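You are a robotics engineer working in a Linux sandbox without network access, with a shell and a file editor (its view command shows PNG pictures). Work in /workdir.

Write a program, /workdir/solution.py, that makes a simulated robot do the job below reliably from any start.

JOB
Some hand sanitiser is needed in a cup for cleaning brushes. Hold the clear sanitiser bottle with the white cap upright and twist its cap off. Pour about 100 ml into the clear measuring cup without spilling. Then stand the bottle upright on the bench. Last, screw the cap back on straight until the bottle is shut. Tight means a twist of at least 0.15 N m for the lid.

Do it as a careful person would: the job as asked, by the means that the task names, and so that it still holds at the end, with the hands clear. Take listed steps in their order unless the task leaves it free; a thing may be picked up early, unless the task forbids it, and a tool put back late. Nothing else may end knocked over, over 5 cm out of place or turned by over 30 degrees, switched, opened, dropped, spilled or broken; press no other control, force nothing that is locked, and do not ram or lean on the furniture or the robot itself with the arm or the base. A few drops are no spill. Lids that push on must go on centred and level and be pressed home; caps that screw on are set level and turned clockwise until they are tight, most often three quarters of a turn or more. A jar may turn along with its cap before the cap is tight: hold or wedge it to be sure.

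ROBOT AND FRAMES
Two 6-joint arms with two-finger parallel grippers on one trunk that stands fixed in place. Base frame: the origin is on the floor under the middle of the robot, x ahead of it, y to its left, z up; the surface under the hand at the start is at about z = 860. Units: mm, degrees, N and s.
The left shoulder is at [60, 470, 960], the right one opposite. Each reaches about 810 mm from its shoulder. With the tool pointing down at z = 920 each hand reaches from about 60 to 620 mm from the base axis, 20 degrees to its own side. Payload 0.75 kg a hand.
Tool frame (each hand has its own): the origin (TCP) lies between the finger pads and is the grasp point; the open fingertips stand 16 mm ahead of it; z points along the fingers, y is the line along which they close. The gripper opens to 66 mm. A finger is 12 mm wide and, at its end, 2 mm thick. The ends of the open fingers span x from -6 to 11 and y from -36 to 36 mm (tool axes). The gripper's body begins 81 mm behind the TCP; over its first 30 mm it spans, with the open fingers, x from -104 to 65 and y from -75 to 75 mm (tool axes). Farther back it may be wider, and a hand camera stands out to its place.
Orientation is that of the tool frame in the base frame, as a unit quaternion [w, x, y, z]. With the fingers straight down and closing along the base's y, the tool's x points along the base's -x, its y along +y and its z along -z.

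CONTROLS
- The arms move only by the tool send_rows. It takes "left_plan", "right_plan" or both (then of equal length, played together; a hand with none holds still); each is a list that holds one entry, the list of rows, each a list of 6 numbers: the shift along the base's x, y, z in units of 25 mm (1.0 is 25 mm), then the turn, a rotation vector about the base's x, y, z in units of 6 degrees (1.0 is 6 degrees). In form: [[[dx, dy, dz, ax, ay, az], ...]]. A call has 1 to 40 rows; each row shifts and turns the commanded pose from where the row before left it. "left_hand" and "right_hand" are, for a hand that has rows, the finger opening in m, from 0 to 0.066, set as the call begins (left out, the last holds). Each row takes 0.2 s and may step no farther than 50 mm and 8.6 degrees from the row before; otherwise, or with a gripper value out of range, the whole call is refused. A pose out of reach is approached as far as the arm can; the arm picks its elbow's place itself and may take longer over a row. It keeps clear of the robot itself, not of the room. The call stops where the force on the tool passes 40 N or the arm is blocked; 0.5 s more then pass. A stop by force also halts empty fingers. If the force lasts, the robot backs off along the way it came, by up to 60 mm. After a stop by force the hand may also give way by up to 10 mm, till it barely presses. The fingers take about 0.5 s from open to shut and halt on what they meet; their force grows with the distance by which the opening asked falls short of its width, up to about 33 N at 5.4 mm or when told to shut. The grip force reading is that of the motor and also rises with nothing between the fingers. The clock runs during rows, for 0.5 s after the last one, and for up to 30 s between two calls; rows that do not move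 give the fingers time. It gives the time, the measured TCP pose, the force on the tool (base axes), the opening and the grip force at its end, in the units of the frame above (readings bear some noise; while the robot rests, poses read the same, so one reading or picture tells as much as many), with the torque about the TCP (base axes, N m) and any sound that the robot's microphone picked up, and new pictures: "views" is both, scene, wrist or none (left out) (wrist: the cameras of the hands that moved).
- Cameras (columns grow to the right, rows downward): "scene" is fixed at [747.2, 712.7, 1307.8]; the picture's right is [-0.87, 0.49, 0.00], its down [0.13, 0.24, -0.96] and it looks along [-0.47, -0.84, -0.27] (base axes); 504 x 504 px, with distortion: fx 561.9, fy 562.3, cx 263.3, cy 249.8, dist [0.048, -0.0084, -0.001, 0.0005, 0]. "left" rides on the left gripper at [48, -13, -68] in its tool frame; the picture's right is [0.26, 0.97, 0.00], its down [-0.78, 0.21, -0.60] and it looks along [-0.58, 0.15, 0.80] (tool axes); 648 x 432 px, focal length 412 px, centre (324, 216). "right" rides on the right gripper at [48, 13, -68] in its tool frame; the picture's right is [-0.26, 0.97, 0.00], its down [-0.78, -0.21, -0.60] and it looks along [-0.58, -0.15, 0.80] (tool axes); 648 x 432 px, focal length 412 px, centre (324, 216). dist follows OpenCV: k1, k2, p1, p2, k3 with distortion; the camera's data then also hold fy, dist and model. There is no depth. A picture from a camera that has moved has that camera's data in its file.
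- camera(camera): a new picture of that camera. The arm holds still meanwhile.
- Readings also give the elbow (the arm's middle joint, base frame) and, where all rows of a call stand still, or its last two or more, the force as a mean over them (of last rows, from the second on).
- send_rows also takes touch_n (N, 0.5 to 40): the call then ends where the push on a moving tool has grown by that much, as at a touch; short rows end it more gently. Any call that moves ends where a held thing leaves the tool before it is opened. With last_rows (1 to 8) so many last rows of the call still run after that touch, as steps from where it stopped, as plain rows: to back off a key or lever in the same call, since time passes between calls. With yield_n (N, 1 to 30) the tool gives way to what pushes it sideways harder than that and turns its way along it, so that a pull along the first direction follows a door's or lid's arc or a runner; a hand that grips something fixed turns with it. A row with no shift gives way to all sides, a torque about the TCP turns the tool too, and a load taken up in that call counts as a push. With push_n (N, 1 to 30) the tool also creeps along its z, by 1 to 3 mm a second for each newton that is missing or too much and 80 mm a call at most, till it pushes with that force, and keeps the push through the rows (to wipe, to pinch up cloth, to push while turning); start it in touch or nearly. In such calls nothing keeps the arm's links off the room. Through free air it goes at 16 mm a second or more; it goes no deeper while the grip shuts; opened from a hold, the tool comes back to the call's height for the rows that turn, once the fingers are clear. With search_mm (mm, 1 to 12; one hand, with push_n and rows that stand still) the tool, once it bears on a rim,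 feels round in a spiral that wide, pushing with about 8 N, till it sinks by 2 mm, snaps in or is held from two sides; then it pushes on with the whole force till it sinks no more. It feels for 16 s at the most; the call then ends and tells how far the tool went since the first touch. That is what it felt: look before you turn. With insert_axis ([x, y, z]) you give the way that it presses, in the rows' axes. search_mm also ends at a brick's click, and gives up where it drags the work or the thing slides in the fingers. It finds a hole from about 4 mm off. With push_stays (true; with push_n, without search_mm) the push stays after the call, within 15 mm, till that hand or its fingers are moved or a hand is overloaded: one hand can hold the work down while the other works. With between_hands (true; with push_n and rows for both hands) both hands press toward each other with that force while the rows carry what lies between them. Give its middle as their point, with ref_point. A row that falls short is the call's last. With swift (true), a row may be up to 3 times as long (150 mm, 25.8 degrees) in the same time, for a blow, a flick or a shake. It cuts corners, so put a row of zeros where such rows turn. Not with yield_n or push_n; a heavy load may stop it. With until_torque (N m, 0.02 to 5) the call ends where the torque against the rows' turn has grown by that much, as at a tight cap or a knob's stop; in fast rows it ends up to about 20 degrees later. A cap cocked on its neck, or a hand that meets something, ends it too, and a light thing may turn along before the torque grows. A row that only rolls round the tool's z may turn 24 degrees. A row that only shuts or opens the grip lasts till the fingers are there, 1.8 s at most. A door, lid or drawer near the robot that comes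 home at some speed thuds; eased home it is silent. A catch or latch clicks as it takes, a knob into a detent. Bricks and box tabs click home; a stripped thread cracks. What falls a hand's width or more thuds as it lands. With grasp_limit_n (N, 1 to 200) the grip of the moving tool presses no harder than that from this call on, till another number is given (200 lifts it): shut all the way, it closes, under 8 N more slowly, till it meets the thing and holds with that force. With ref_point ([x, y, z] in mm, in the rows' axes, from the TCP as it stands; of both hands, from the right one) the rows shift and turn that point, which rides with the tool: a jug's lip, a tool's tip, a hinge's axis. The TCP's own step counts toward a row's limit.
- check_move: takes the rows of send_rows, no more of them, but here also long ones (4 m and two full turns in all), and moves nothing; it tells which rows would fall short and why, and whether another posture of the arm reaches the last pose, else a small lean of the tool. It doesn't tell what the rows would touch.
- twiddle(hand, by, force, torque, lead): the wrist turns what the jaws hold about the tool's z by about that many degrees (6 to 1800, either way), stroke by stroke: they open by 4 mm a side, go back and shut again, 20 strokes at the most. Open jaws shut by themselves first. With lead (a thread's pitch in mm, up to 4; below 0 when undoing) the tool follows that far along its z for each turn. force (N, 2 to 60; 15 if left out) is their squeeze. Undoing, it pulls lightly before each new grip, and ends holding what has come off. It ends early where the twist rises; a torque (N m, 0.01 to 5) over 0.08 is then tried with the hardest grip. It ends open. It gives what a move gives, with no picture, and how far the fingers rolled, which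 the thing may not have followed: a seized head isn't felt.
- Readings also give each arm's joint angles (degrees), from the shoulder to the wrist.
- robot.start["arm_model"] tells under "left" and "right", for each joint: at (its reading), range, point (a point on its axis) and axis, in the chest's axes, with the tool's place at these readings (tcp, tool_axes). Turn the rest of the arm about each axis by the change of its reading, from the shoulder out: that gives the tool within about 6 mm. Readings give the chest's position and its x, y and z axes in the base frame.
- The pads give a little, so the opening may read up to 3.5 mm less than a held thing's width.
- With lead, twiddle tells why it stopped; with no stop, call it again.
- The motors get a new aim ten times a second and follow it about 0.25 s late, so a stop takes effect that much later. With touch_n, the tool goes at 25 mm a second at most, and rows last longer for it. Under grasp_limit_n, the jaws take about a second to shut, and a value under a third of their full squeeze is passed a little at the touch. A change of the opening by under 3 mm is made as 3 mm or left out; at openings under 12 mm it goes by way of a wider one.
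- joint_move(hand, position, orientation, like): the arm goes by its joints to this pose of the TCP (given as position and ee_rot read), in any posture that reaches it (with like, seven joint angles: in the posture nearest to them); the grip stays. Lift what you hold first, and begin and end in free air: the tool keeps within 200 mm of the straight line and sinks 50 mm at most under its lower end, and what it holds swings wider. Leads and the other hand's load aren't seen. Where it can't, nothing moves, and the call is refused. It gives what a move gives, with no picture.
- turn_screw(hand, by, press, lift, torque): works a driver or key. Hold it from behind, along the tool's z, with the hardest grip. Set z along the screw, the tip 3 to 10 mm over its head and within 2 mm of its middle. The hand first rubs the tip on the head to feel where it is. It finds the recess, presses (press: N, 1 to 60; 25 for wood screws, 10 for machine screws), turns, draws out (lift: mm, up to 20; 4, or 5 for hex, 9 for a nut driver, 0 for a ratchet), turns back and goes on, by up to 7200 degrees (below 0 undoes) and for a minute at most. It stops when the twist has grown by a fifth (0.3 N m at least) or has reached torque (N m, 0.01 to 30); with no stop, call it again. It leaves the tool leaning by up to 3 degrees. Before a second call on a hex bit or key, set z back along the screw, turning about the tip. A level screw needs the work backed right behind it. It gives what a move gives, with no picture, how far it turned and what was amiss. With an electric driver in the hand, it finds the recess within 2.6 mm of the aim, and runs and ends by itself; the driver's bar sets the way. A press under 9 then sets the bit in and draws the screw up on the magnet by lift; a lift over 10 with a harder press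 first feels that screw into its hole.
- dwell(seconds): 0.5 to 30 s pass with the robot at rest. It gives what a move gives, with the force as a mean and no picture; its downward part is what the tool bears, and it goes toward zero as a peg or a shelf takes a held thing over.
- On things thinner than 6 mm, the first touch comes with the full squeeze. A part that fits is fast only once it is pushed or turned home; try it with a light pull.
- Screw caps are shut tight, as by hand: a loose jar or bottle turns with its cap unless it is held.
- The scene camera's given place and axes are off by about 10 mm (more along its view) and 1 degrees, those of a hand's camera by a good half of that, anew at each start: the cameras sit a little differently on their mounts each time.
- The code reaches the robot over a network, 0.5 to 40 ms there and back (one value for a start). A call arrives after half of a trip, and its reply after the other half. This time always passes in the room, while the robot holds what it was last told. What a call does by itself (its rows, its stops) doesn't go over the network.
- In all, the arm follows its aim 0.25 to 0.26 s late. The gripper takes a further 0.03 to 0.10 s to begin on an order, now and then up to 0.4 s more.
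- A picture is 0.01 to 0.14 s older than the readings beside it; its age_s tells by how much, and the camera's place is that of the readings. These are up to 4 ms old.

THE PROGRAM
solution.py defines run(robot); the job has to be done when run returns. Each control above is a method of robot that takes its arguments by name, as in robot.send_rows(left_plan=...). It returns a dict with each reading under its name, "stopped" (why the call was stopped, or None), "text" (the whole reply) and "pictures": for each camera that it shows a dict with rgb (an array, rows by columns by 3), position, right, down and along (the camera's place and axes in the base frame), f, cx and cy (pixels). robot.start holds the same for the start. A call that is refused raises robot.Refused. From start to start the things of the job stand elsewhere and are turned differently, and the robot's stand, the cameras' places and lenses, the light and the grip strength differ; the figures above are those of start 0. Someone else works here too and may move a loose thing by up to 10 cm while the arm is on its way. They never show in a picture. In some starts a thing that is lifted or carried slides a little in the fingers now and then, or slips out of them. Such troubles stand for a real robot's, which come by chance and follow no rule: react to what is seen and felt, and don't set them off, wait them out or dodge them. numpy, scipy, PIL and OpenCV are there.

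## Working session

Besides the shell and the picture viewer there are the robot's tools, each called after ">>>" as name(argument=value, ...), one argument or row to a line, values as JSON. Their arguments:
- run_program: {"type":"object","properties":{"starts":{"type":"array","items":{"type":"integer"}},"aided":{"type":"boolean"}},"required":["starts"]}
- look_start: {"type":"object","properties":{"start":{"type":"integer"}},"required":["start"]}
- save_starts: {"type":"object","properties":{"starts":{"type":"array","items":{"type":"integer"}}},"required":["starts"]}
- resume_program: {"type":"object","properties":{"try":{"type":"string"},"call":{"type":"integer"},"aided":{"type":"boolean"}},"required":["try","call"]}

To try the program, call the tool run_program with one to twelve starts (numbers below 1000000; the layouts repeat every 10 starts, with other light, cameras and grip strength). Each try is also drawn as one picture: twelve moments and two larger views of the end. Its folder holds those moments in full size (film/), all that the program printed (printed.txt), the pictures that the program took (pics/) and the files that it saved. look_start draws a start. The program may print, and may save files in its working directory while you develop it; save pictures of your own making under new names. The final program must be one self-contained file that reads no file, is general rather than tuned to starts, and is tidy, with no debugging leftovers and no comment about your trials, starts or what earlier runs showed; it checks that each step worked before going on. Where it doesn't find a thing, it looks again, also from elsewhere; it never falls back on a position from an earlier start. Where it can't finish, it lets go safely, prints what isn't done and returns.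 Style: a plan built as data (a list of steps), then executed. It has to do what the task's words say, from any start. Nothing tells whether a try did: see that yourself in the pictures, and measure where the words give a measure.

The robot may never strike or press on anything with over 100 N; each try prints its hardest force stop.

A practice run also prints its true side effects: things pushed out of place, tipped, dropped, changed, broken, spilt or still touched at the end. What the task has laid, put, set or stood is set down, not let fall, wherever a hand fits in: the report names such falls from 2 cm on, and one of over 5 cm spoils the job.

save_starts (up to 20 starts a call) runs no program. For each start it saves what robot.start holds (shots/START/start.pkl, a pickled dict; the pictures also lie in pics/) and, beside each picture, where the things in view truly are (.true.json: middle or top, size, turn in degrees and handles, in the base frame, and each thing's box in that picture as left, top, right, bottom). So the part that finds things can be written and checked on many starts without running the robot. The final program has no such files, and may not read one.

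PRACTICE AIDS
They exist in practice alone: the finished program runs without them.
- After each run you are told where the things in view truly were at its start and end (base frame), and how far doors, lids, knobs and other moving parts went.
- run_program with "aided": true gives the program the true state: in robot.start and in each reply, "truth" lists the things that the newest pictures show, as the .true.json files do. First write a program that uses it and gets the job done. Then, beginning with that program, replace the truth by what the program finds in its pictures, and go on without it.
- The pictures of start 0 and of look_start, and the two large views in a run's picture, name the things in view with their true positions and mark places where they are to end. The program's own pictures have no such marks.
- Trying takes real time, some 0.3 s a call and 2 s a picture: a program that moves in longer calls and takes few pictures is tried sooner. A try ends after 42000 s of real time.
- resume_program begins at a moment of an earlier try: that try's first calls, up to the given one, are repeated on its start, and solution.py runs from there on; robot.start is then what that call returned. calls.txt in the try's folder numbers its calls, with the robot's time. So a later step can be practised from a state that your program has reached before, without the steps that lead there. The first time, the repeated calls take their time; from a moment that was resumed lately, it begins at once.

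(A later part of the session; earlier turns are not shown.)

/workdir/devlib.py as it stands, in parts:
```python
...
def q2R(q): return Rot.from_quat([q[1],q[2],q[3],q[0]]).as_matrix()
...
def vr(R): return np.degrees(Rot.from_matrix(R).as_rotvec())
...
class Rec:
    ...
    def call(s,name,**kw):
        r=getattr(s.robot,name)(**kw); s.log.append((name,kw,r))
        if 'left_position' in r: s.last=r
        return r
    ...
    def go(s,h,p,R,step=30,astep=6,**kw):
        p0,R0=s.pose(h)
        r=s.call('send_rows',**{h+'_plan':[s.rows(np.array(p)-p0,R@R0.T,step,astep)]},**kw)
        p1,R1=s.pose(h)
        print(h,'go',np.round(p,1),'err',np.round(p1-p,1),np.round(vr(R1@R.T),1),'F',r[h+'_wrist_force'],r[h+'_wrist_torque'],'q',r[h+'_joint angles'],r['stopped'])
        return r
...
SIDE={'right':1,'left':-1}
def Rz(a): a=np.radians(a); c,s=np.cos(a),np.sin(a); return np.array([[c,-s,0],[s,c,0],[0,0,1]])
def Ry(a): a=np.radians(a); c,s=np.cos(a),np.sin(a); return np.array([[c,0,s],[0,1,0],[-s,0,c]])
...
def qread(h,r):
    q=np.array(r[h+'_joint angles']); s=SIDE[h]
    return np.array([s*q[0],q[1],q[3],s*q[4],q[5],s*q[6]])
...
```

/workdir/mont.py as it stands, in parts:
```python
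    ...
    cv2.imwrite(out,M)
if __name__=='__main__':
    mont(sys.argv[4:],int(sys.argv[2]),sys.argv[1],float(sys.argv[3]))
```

View /workdir/view/a.png

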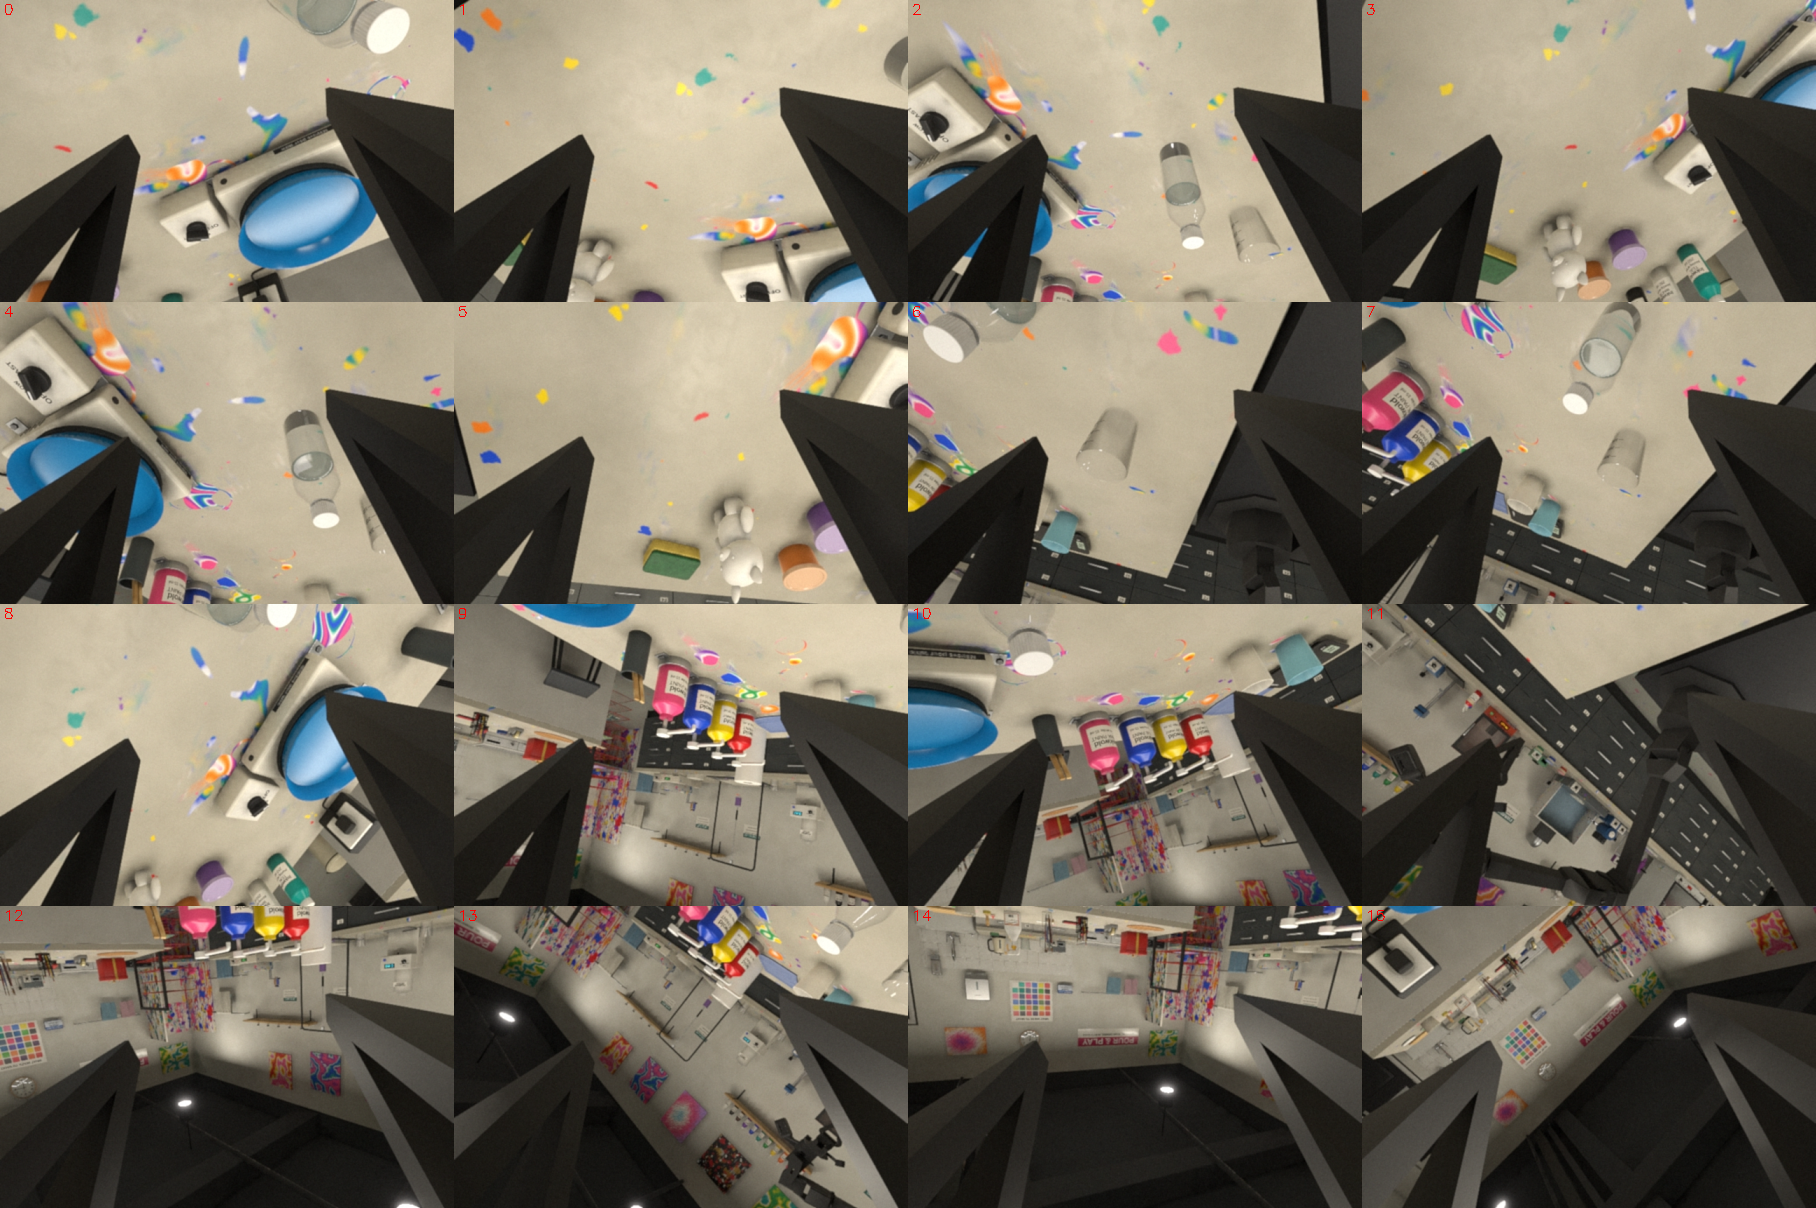

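```bash
cd /workdir; cat > sfm.py <<'EOF'
import pickle,cv2,numpy as np,sys
from devlib import *
import scipy.sparse as sp, scipy.sparse.linalg as spl
def views(path):
    L=pickle.load(open(path,'rb')); V=[]; last=L[0][2]
    for name,kw,r in L:
        if 'left_position' in r: last=r
        for c,p in r.get('pictures',{}).items():
            v=dict(cam=c,rgb=p['rgb'],p=np.array(p['position']),R=np.c_[p['right'],p['down'],p['along']],f=p['f'],cx=p['cx'],cy=p['cy'],truth=r.get('truth'),pic=p)
            u,s,vt=np.linalg.svd(v['R']); v['R']=u@vt
            if c!='scene':
                v['q']=qread(c,last); v['tp']=np.array(last[c+'_position']); v['tR']=q2R(last[c+'_ee_rot']); v['F']=np.array(last[c+'_wrist_force']); v['T']=np.array(last[c+'_wrist_torque']); v['gap']=last[c+'_finger_gap']
            V.append(v)
    return V
def fmask(c):
    m=np.full((432,648),255,np.uint8)
    A=np.array([[-5,270],[190,165],[240,220],[200,440],[-5,440]]);B=np.array([[430,95],[653,120],[653,440],[560,440],[430,180]])
    if c=='left': A=A*[-1,1]+[648,0];B=B*[-1,1]+[648,0]
    cv2.fillPoly(m,[A.astype(np.int32),B.astype(np.int32)],0); return m
sift=cv2.SIFT_create(nfeatures=1200,contrastThreshold=0.015)
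def feats(v):
    rgb=v['rgb'].astype(float); g=np.clip(rgb.min(2)*0.6+rgb.mean(2)*0.4,0,255).astype(np.uint8)
    k,d=sift.detectAndCompute(g,fmask(v['cam']))
    d=np.sqrt(d/d.sum(1,keepdims=True)).astype(np.float32)
    v['uv']=np.array([x.pt for x in k]); v['d']=d; v['x']=(v['uv']+0.25-[v['cx'],v['cy']])/v['f']
def match(a,b):
    S=a['d']@b['d'].T; j=S.argmax(1); i=np.arange(len(j)); best=S[i,j]; mutual=S.argmax(0)[j]==i
    S[i,j]=-1; sec=S.max(1); ok=mutual&(np.sqrt(np.maximum(2-2*best,0))<0.8*np.sqrt(2-2*sec))
    i,j=i[ok],j[ok]
    if len(i)<10: return None
    ra=np.c_[a['x'][i],np.ones(len(i))]@a['R'].T; rb=np.c_[b['x'][j],np.ones(len(i))]@b['R'].T
    ra/=np.linalg.norm(ra,axis=1)[:,None]; rb/=np.linalg.norm(rb,axis=1)[:,None]
    t=b['p']-a['p']; t/=np.linalg.norm(t)
    ok=np.abs(np.cross(ra,rb)@t)<0.15
    i,j=i[ok],j[ok]
    if len(i)<10: return None
    E,m=cv2.findEssentialMat(a['x'][i],b['x'][j],np.eye(3),cv2.RANSAC,0.999,1.2/412)
    if m is None or m.sum()<10 or m.mean()<0.5: return None
    m=m.ravel()>0; return i[m],j[m]
def tracks(V):
    par={}
    def find(x):
        while par.setdefault(x,x)!=x: par[x]=par[par[x]]; x=par[x]
        return x
    for a in range(len(V)):
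        for b in range(a):
            if V[a]['R'][:,2]@V[b]['R'][:,2]<0.5: continue
            m=match(V[a],V[b])
            if m:
                for i,j in zip(*m): par[find((a,i))]=find((b,j))
    T={}
    for x in list(par): T.setdefault(find(x),[]).append(x)
    return [t for t in T.values() if len(t)>=3 and len({a for a,_ in t})==len(t)]
def hat(v):
    H=np.zeros(v.shape[:-1]+(3,3)); H[...,0,1]=-v[...,2];H[...,0,2]=v[...,1];H[...,1,2]=-v[...,0]; return H-np.swapaxes(H,-1,-2)
def ba(V,T,sp_=15,sr=4,iters=25):
    vi=np.array([a for t in T for a,_ in t]); pi=np.array([k for k,t in enumerate(T) for _ in t]); x=np.array([V[a]['x'][i] for t in T for a,i in t])
    P=np.array([v['p'] for v in V]);R=np.array([v['R'] for v in V]);P0=P.copy();R0=R.copy()
    # inverse depth about first observation's prior camera
    first=np.array([np.flatnonzero(pi==k)[0] for k in range(len(T))]); A=P0[vi[first]];AR=R0[vi[first]]
    X=np.c_[x[first],np.full(len(T),1/800.)]
    n=len(V)
    for it in range(iters):
        d=np.einsum('nij,nj->ni',AR[pi],np.c_[X[pi,:2],np.ones(len(pi))])+X[pi,2:]*(A[pi]-P[vi])
        c=np.einsum('nji,nj->ni',R[vi],d); r=(c[:,:2]/c[:,2:]-x)*412
        Jc=np.zeros((len(r),2,3));Jc[:,0,0]=Jc[:,1,1]=1/c[:,2];Jc[:,:,2]=-c[:,:2]/c[:,2:]**2;Jc*=412
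        Jd=Jc@R[vi].transpose(0,2,1)
        JX=Jd@np.concatenate([AR[pi][:,:,:2],(A[pi]-P[vi])[:,:,None]],2)
        JV=np.concatenate([-Jd*X[pi,2][:,None,None],Jd@hat(d)],2)
        e=np.linalg.norm(r,axis=1); s=max(0.5,30*0.6**it); w=1/(1+(e/s)**2)/s**2
        rows=np.arange(2*len(r)).reshape(-1,2,1); sw=np.sqrt(w)[:,None,None]
        Mv=sp.csr_matrix(((JV*sw).ravel(),(np.broadcast_to(rows,JV.shape).ravel(),np.broadcast_to(vi[:,None,None]*6+np.arange(6),JV.shape).ravel())),shape=(2*len(r),6*n))
        Mx=sp.csr_matrix(((JX*sw).ravel(),(np.broadcast_to(rows,JX.shape).ravel(),np.broadcast_to(pi[:,None,None]*3+np.arange(3),JX.shape).ravel())),shape=(2*len(r),3*len(T)))
        rr=(r*sw[:,:,0]).ravel()
        C=np.zeros((len(T),3,3)); np.add.at(C,pi,(JX*sw).transpose(0,2,1)@(JX*sw)); C+=np.diag([1e-2,1e-2,1e4]); Ci=sp.bsr_matrix((np.linalg.inv(C),np.arange(len(T)),np.arange(len(T)+1)))
        B=Mv.T@Mx; pw=np.tile(np.r_[[1/sp_**2]*3,[1/np.radians(sr)**2]*3],n)
        pe=np.c_[P-P0,Rot.from_matrix(R@R0.transpose(0,2,1)).as_rotvec()].ravel()
        H=(Mv.T@Mv-B@Ci@B.T).toarray(); g=Mv.T@rr-B@(Ci@(Mx.T@rr))+pw*pe
        dv=-np.linalg.solve(H+np.diag(pw),g); dx=-(Ci@(Mx.T@rr+B.T@dv))
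        dv=dv.reshape(-1,6); P=P+dv[:,:3]; R=Rot.from_rotvec(dv[:,3:]).as_matrix()@R; X=X+dx.reshape(-1,3)
    print('obs',len(r),'median',np.median(e),'inl',(e<1.5).mean())
    W=A+np.einsum('nij,nj->ni',AR,np.c_[X[:,:2],np.ones(len(T))])/X[:,2:]
    return P,R,W,H,np.bincount(vi,e<1.5,n),np.bincount(pi,e<1.5)
if __name__=='__main__':
    V=[v for v in views(f'runs/{sys.argv[1]}/log.pkl') if v['cam']!='scene']
    for v in V: feats(v)
    T=tracks(V); print(len(T))
    P,R,W,H,cnt,pc=ba(V,T)
    for k,v in enumerate(V):
        v['P']=P[k];v['RR']=R[k];v['n']=cnt[k]
        print(v['cam'],int(cnt[k]),np.round(v['q']),'dp',np.round(v['tR'].T@(P[k]-v['p']),1),'dR',np.round(v['tR'].T@vr(R[k]@v['R'].T),2))
        for x in('rgb','d','pic'): del v[x]
    pickle.dump((V,W,H,pc),open(f'runs/{sys.argv[1]}/ba.pkl','wb'))
EOF
time python3 sfm.py 003_start0
```

```text
3519
obs 18218 median 0.225097694298182 inl 0.8938412559007575
right 97 [ 60.  20.  42.   0. 119.  60.] dp [ 1.7  4.5 -0.9] dR [-0.8  -0.72  2.18]
left 97 [-50.   7.  62.  -0. 112. -49.] dp [-5.7 -2.7  0.9] dR [-1.36 -0.3  -2.73]
right 97 [ 44.  26.  38.   1. 107.  51.] dp [ 3.1  3.7 -2.1] dR [-1.   -1.16  2.05]
right 88 [ 50.  19.  52.   2. 114.  -3.] dp [ 2.4  1.6 -1.1] dR [-0.01 -1.1   2.23]
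right 84 [ 43.  17.  55.   2. 119.  51.] dp [ 3.6  3.8 -2.7] dR [-1.03 -0.99  2.28]
right 112 [ 46.   5.  66.  -0. 103.  20.] dp [ 2.4  3.5 -1. ] dR [-0.43 -1.24  2.17]
right 127 [ 26.  11.  51.   2. 117. -53.] dp [ 0.9  4.  -3.4] dR [ 1.   -0.7   2.08]
right 164 [ 33.  17.  38.   0. 120. -50.] dp [ 1.   3.2 -2.8] dR [ 0.93 -0.61  1.98]
right 112 [43. -5. 73. -1. 98. 75.] dp [ 5.7  6.1 -1.6] dR [-1.21 -0.82  2.12]
right 222 [ 34.  -1.  66.  -1. 104. -28.] dp [ 0.9  3.7 -2. ] dR [ 0.52 -1.07  2.07]
right 164 [ 31.  22.  37.  -1. 116. -48.] dp [ 1.8  2.5 -4. ] dR [ 0.82 -0.73  2.03]
right 78 [ 30.  23.  42.   1. 120. -64.] dp [ 2.3  2.1 -4.4] dR [ 0.92 -0.44  2.12]
right 44 [ 31.  23.  45.  -1. 112.  91.] dp [ 5.4  3.4 -5.7] dR [-1.69 -0.4   2.29]
right 35 [  44.   -8.   84.    5.   94. -101.] dp [ 0.2 -0.3 -3.1] dR [0.7  0.94 2.11]
right 51 [ 63.  10.  66.  -6.  85. -48.] dp [ 2.7 -0.2  1. ] dR [ 0.44 -0.15  2.11]
right 224 [52.  7. 64.  1. 86.  6.] dp [ 1.3  2.8 -0.2] dR [-0.06 -1.07  2.01]
right 135 [ 42.   8.  56.   1.  91. -75.] dp [ 1.3 -0.3 -2.2] dR [0.78 0.05 1.92]
right 223 [47.  9. 56. -2. 88. 33.] dp [ 2.8  4.5 -0.7] dR [-0.64 -1.26  1.9 ]
right 163 [54. 12. 56. -8. 87. 92.] dp [ 4.3  4.1 -0.5] dR [-1.38 -0.58  1.99]
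right 183 [ 45.  11.  56.  -4.  91. -53.] dp [ 1.4  0.2 -1.5] dR [ 0.67 -0.34  2.  ]
right 303 [ 41.   4.  65.  -2.  69. -28.] dp [-0.2  1.6 -1.7] dR [ 0.49 -0.92  1.85]
right 176 [32. -7. 88. 17. 65. 46.] dp [ 3.4  6.8 -1.8] dR [-1.19 -1.35  1.93]
right 283 [59.  6. 74. -6. 58. 17.] dp [1.5 1.5 1.3] dR [-0.11 -0.99  1.99]
right 65 [ 59.  27.  46.   6.  62. -81.] dp [  8.2   1.3 -14. ] dR [0.35 0.5  1.59]
right 57 [ 59.  27.  41.  18.  65. -93.] dp [ 4.  -0.5  0.9] dR [0.33 0.46 1.68]
right 336 [48. -1. 75. -6. 66. 12.] dp [ 0.9  3.5 -0.2] dR [-0.16 -1.2   1.95]
right 356 [ 54.  -9. 109. -45.  17.  36.] dp [ 0.5 -0.6  0.9] dR [-0.08 -0.78  1.8 ]
right 284 [ 38.  10.  74.  35.  38. -87.] dp [ 0.5 -2.8 -2.4] dR [0.91 0.09 1.66]
right 444 [ 31. -30. 120.  22.  21. -82.] dp [ 0.6 -3.  -0.3] dR [ 1.07 -0.06  1.78]
right 313 [ 35.  -7.  86.  28.  47. -77.] dp [-0.6 -1.4 -0.9] dR [ 0.93 -0.14  1.63]
right 423 [ 32.  -8.  98. -25.  23.   5.] dp [-2.3  1.  -0.9] dR [ 0.22 -1.25  1.94]
right 285 [ 15. -10. 106.  35.  26. -56.] dp [-3.8 -0.5 -1.3] dR [ 1.03 -1.19  1.85]
right 415 [ 34. -20. 122.  53.   2. -32.] dp [-2.4  1.7  2.8] dR [ 0.4  -1.53  1.2 ]
right 334 [  32.  -13.  128.    4.  -43. -107.] dp [ 7.5 -4.2  2.1] dR [0.75 0.93 1.38]
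right 307 [ 44.   4. 104. -16. -11. -19.] dp [ 0.4 -5.2  0.1] dR [ 0.61 -0.65  1.58]
right 202 [ 40.   1. 110.   7. -20. -45.] dp [-0.1 -5.3  1.3] dR [ 0.97 -0.5   1.56]
right 407 [  38.   17.   76.  141.  -15. -175.] dp [ 2.2 -2.9 -1.4] dR [0.48 0.44 1.68]
right 291 [ 28.  10. 112.  16. -53. -99.] dp [ 6.7 -5.8  1.7] dR [1.14 0.73 1.49]
left 52 [-38. -12.  88.  -3.  99.  71.] dp [ 3.9 -0.1 -0.1] dR [-0.15  1.23 -2.48]
left 64 [-43.   7.  61.  -2. 118.  50.] dp [ 1.7 -0.4 -1.6] dR [-0.74  1.33 -2.79]
left 86 [-32.  11.  51.   0. 114.  68.] dp [ 1.1 -2.4 -1.2] dR [-0.35  1.04 -2.73]
left 66 [-24.  15.  54.  -2. 108.  77.] dp [-0.  -2.4 -1.6] dR [-0.29  0.88 -2.68]
left 87 [-36.   8.  66.  -0. 105.  44.] dp [-0.2 -0.5 -0.7] dR [-0.74  1.07 -2.63]
left 86 [-55.  15.  52.  -2. 105.  47.] dp [ 4.6 -1.  -1.3] dR [-0.81  1.55 -2.56]
left 144 [-36.  18.  49.  -1. 102. -72.] dp [-4.9 -7.2 -0.7] dR [-0.93 -0.24 -2.6 ]
left 99 [-48.  -2.  76.  -1. 101. -53.] dp [-6.6 -3.4  1.3] dR [-1.35 -0.2  -2.56]
left 123 [-33.  24.  36.  -0. 107.  77.] dp [ 1.9 -3.4 -1.8] dR [-0.26  0.98 -2.64]
left 143 [-30.  18.  51.   0. 109.  33.] dp [-2.3 -2.1 -1.9] dR [-0.75  0.86 -2.7 ]
left 87 [-30.  14.  54.   1. 108.   7.] dp [-3.3 -3.2 -0.8] dR [-0.96  0.63 -2.73]
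left 121 [-31.   8.  60.   1. 110. -46.] dp [-5.3 -6.3 -0.5] dR [-1.    0.06 -2.73]
left 148 [-38.   8.  60.   5.  90. -46.] dp [-3.9 -4.7  1.4] dR [-1.18  0.04 -2.57]
left 229 [-38.  12.  58.  -7.  90.  28.] dp [ 0.3 -1.3 -1. ] dR [-0.91  0.99 -2.29]
left 229 [-64.  12.  51.   9.  94.  -4.] dp [ 1.8 -0.3  1.5] dR [-1.75  0.73 -2.39]
left 117 [-24.  12.  60.   5.  88. -65.] dp [-1.7 -7.3  1.5] dR [-0.73 -0.06 -2.62]
left 133 [-38.  22.  44.   8.  92. -84.] dp [-4.1 -7.1 -1.2] dR [-0.72 -0.25 -2.62]
left 116 [-39.   3.  64.  -1. 102.  76.] dp [ 3.3 -3.4 -0.1] dR [-0.27  1.22 -2.57]
left 322 [-55.   6.  71.  17.  66. -45.] dp [-2.2 -0.9  2. ] dR [-1.43 -0.11 -2.28]
left 457 [-36. -20.  95. -17.  65.  32.] dp [ 4.6 -1.7  1.6] dR [-0.42  0.92 -1.93]
left 150 [-42.  16.  59. -13.  68. -54.] dp [-4.5 -3.1 -0.4] dR [-1.15  0.14 -1.95]
left 359 [-48.  -7.  94. -22.  44.  -5.] dp [ 0.8  1.3 -0.1] dR [-0.66  0.97 -1.57]
left 256 [-45.  17.  66.  -1.  52. -49.] dp [-3.7 -2.4  0.4] dR [-1.04  0.18 -1.94]
left 352 [-54.  10.  61. -14.  64.  27.] dp [ 5.3 -1.2 -1.5] dR [-0.7   1.22 -1.69]
left 358 [-53.   4.  93. -22.  22.  13.] dp [ 2.3  0.5 -0.4] dR [-0.17  0.98 -1.44]
left 467 [-44.  17.  51. -17.  59.  34.] dp [ 3.5 -2.7 -2.2] dR [-0.38  0.99 -1.75]
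left 407 [-61.  -6.  97.  19.  20.  -7.] dp [ 6.4 -0.4 -0.3] dR [-0.87  0.8  -1.59]
left 316 [-28.  -6.  90. -27.  28.  -9.] dp [ 1.7 -2.4  0.3] dR [ 0.    1.03 -1.99]
left 467 [-47. -21. 117.  51.  30.  12.] dp [ 5.2 -6.2  4.3] dR [-1.45  1.13 -2.44]
left 257 [-49. -16. 105.  26.  22. -42.] dp [3.1 0.3 1.2] dR [-1.08  0.23 -1.88]
left 322 [-48. -16. 113. -32.   0.  54.] dp [ 4.7 -8.5  1.2] dR [ 0.74  0.15 -1.88]
left 306 [-48. -16. 113. -32.   1.  54.] dp [ 4.  -9.1  3.4] dR [ 0.64  0.1  -1.67]
left 501 [-26. -31. 114.  -7.  31.  74.] dp [  3.8 -10.1   4.2] dR [-0.04  0.21 -2.21]
left 439 [ 10. -43. 113. -60.  73.  72.] dp [ 8.4 -4.5  3.3] dR [ 0.84  0.08 -2.15]
left 200 [-46.  35.  16.  -5.  70.  77.] dp [  6.9 -16.    3.1] dR [ 1.53  1.26 -2.16]
left 437 [-12. -37.  90. -20.  71.  88.] dp [  5.5 -12.8   4.4] dR [ 0.04  0.21 -2.41]
real	0m13.803s
user	0m20.661s
sys	0m1.321s
```

```bash
cd /workdir; python3 sfm.py 003_start4 | head -2; cat > fitm.py <<'EOF'
import pickle,sys,numpy as np
from devlib import *
np.set_printoptions(precision=2,suppress=True,linewidth=200)
def axes(h,q):
    S=np.array([60,-470*SIDE[h],960.])
    R1=Rz(q[0])@Ry(q[1]); E=S+R1@[59.55,0,300]; R2=R1@Ry(q[2]); W=E+R2@[0,0,300]; R3=R2@Rz(q[3]); R=R3@Ry(q[4])@Rz(q[5])
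    return np.array([S,S,E,W,W,W]),np.array([[0,0,1],R1[:,1],R1[:,1],R2[:,2],R3[:,1],R[:,2]]),R
def design(V,opts):
    names=[];cols=[]
    def add(n,k,vec):
        if n not in names: names.append(n); cols.append(np.zeros(6*len(V)))
        cols[names.index(n)][6*k:6*k+6]+=vec
    for k,v in enumerate(V):
        h=v['cam']; O,A,R=axes(h,v['q']); J=np.radians(1)*np.c_[np.cross(A,v['p']-O),A]
        for j in range(6): add(f'{h[0]}off{j}',k,J[j])
        for j in range(3):
            add(f'{h[0]}cp{j}',k,np.r_[R[:,j],0,0,0])
            if j<2 or 1: add(f'{h[0]}cr{j}',k,np.r_[0,0,0,np.radians(1)*R[:,j]])
            e=np.eye(3)[j]; add(f'gt{j}',k,np.r_[e,0,0,0]); add(f'gr{j}',k,np.radians(1)*np.r_[np.cross(e,v['p']-[300,0,1100]),e])
        add('gs',k,np.r_[(v['p']-[300,0,1100])/100,0,0,0])
        # gravity torque: masses
        pts=[(O[1]+O[2])/2+(O[2]-O[1])*0.2,(O[2]+O[3])/2,O[3]+R@[-10,0,75]]; m=[0.8,0.85,0.9]; first=[2,3,6]
        for j in range(1,6):
            tau=sum(mm*9.81*np.cross((p-O[j])/1000,[0,0,-1])@A[j] for p,mm,f in zip(pts,m,first) if j<f)
            if 'sag' in opts: add(f'{h[0]}sag{j}',k,J[j]*tau)
            if 'gsign' in opts: add(f'{h[0]}gsg{j}',k,J[j]*np.tanh(tau/0.05))
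        if 'back' in opts:
            prev=[u for u in V[:k] if u['cam']==h]
            if prev:
                for j in range(6): add(f'{h[0]}bk{j}',k,J[j]*np.clip((v['q'][j]-prev[-1]['q'][j])/2,-1,1))
        if 'gain' in opts:
            for j in range(6): add(f'{h[0]}gain{j}',k,J[j]*v['q'][j]/100)
    return names,np.array(cols).T
for run in ('003_start0','003_start4'):
    V,W,H,pc=pickle.load(open(f'runs/{run}/ba.pkl','rb'))
    y=np.concatenate([np.r_[v['P']-v['p'],np.radians(vr(v['RR']@v['R'].T))] for v in V])
    C=np.linalg.inv(H+np.diag(np.tile([1e-4]*3+[10]*3,len(V))))+np.diag(np.tile([0.5**2]*3+[np.radians(0.1)**2]*3,len(V)))
    Wt=np.linalg.inv(C)
    for opts in ([],['sag'],['sag','back'],['sag','gsign'],['sag','gain'],['sag','gsign','back','gain']):
        names,A=design(V,opts)
        pr=np.array([0.6 if 'cr' in n else 6 if 'cp' in n else 100 if n[0]=='g' else 2 for n in names])
        x=np.linalg.solve(A.T@Wt@A+np.diag(1/pr**2),A.T@Wt@y); r=y-A@x
        chi=r@Wt@r; r=r.reshape(-1,6); good=np.array([v['n']>100 for v in V])
        print(run,opts,'chi/n %.2f'%(chi/len(y)),'rms',r[good,:3].std(0),np.degrees(r[good,3:].std(0)))
        if len(opts) in(1,4):
            G={}
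            for n,xx in zip(names,x): G.setdefault(n.rstrip('012345'),[]).append(xx)
            for g in G: print('    ',g,np.array(G[g]))
EOF
python3 fitm.py
```

```text
2997
obs 14948 median 0.20025995823048515 inl 0.8902194273481402
003_start0 [] chi/n 1.41 rms [21.04 73.05 14.54] [0.18 0.17 0.04]
003_start0 ['sag'] chi/n 1.15 rms [18.71 65.46 13.22] [0.14 0.14 0.04]
     roff [-0.02 -0.1   0.34  0.68 -0.69  1.76]
     rcp [ 3.46 -0.26  0.32]
     rcr [-0.45 -0.08  0.16]
     gt [15.95  1.8  38.42]
     gr [ 0.8  -0.85  0.67]
     gs [-29.33]
     rsag [-0.01 -0.05 -0.03  0.05 -0.26]
     loff [ 0.2   0.05  1.55  0.6   1.08 -2.63]
     lcp [ 0.61 -2.97 -4.18]
     lcr [-0.37  0.27 -0.2 ]
     lsag [ 0.04 -0.4  -0.17  0.9  -0.76]
003_start0 ['sag', 'back'] chi/n 1.08 rms [18.32 64.16 13.11] [0.13 0.13 0.06]
003_start0 ['sag', 'gsign'] chi/n 1.14 rms [18.82 65.73 13.21] [0.14 0.14 0.05]
003_start0 ['sag', 'gain'] chi/n 1.01 rms [18.11 64.27 13.29] [0.13 0.13 0.04]
003_start0 ['sag', 'gsign', 'back', 'gain'] chi/n 0.93 rms [17.74 62.94 12.99] [0.12 0.12 0.05]
     roff [ 0.03 -0.03  0.35  0.69 -0.7   1.78]
     rcp [ 3.46 -0.26  0.24]
     rcr [-0.45 -0.08  0.15]
     gt [18.67  0.78 35.65]
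     gr [ 0.22 -2.58  0.74]
     gs [-28.17]
     rsag [-0.02 -0.05 -0.39  0.17  0.63]
     rgsg [-0.03  0.35  0.04 -0.07 -0.14]
     rgain [-0.02 -0.25 -0.35 -0.04 -0.08  0.12]
     loff [ 0.12  1.1  -0.29  0.61  1.44 -2.65]
     lcp [ 0.55 -3.23 -3.65]
     lcr [-0.36  0.25 -0.2 ]
     lsag [-0.37  0.26 -0.06  0.6  -1.62]
     lgsg [ 1.09 -0.29  0.03 -0.17 -0.02]
     lgain [-0.19  4.3  -0.59  0.11 -0.11  0.1 ]
     rbk [-0.01 -0.   -0.01 -0.03 -0.01 -0.02]
     lbk [ 0.   -0.02  0.    0.01 -0.08  0.  ]
003_start4 [] chi/n 1.14 rms [13.28 40.05  9.81] [0.06 0.06 0.04]
003_start4 ['sag'] chi/n 1.11 rms [13.9  43.07 10.72] [0.07 0.06 0.04]
     roff [-0.8  -0.22  0.16  2.98 -0.69 -0.68]
     rcp [ 1.02 -0.47 -1.8 ]
     rcr [ 0.38  0.41 -0.07]
     gt [ 9.51 -2.79 19.18]
     gr [-1.54 -2.15  0.78]
     gs [-20.3]
     rsag [ 0.01  0.04  0.04  0.   -0.14]
     loff [-0.33  0.7   0.84  1.79 -0.03  0.01]
     lcp [-4.41  3.12  8.15]
     lcr [ 0.12 -0.05 -0.02]
     lsag [-0.02 -0.22 -0.35  0.22 -0.17]
003_start4 ['sag', 'back'] chi/n 1.10 rms [13.86 43.02 10.7 ] [0.07 0.06 0.04]
003_start4 ['sag', 'gsign'] chi/n 1.10 rms [13.98 43.23 10.73] [0.07 0.06 0.04]
003_start4 ['sag', 'gain'] chi/n 1.08 rms [14.32 44.72 11.5 ] [0.07 0.06 0.04]
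003_start4 ['sag', 'gsign', 'back', 'gain'] chi/n 1.07 rms [14.39 44.94 11.56] [0.07 0.06 0.04]
     roff [-0.71 -0.35  0.37  2.99 -0.67 -0.67]
     rcp [ 0.91 -0.46 -1.88]
     rcr [ 0.38  0.41 -0.08]
     gt [10.36 -3.24 19.59]
     gr [-1.74 -2.5   0.9 ]
     gs [-21.12]
     rsag [ 0.09 -0.07 -0.25 -0.05 -0.11]
     rgsg [-0.35  0.37  0.05 -0.01  0.04]
     rgain [-0.22 -1.04 -0.1  -0.11 -0.1  -0.04]
     loff [-0.37  0.75  0.01  1.79 -0.11  0.  ]
     lcp [-4.37  3.21  8.34]
     lcr [ 0.12 -0.05 -0.02]
     lsag [-0.16 -0.09 -0.21  0.36 -1.12]
     lgsg [ 0.75  0.01 -0.01 -0.01  0.1 ]
     lgain [-0.06  1.6   0.19 -0.01  0.17 -0.02]
     rbk [ 0.02 -0.   -0.01  0.02 -0.01 -0.01]
     lbk [ 0.    0.   -0.    0.    0.   -0.01]
```

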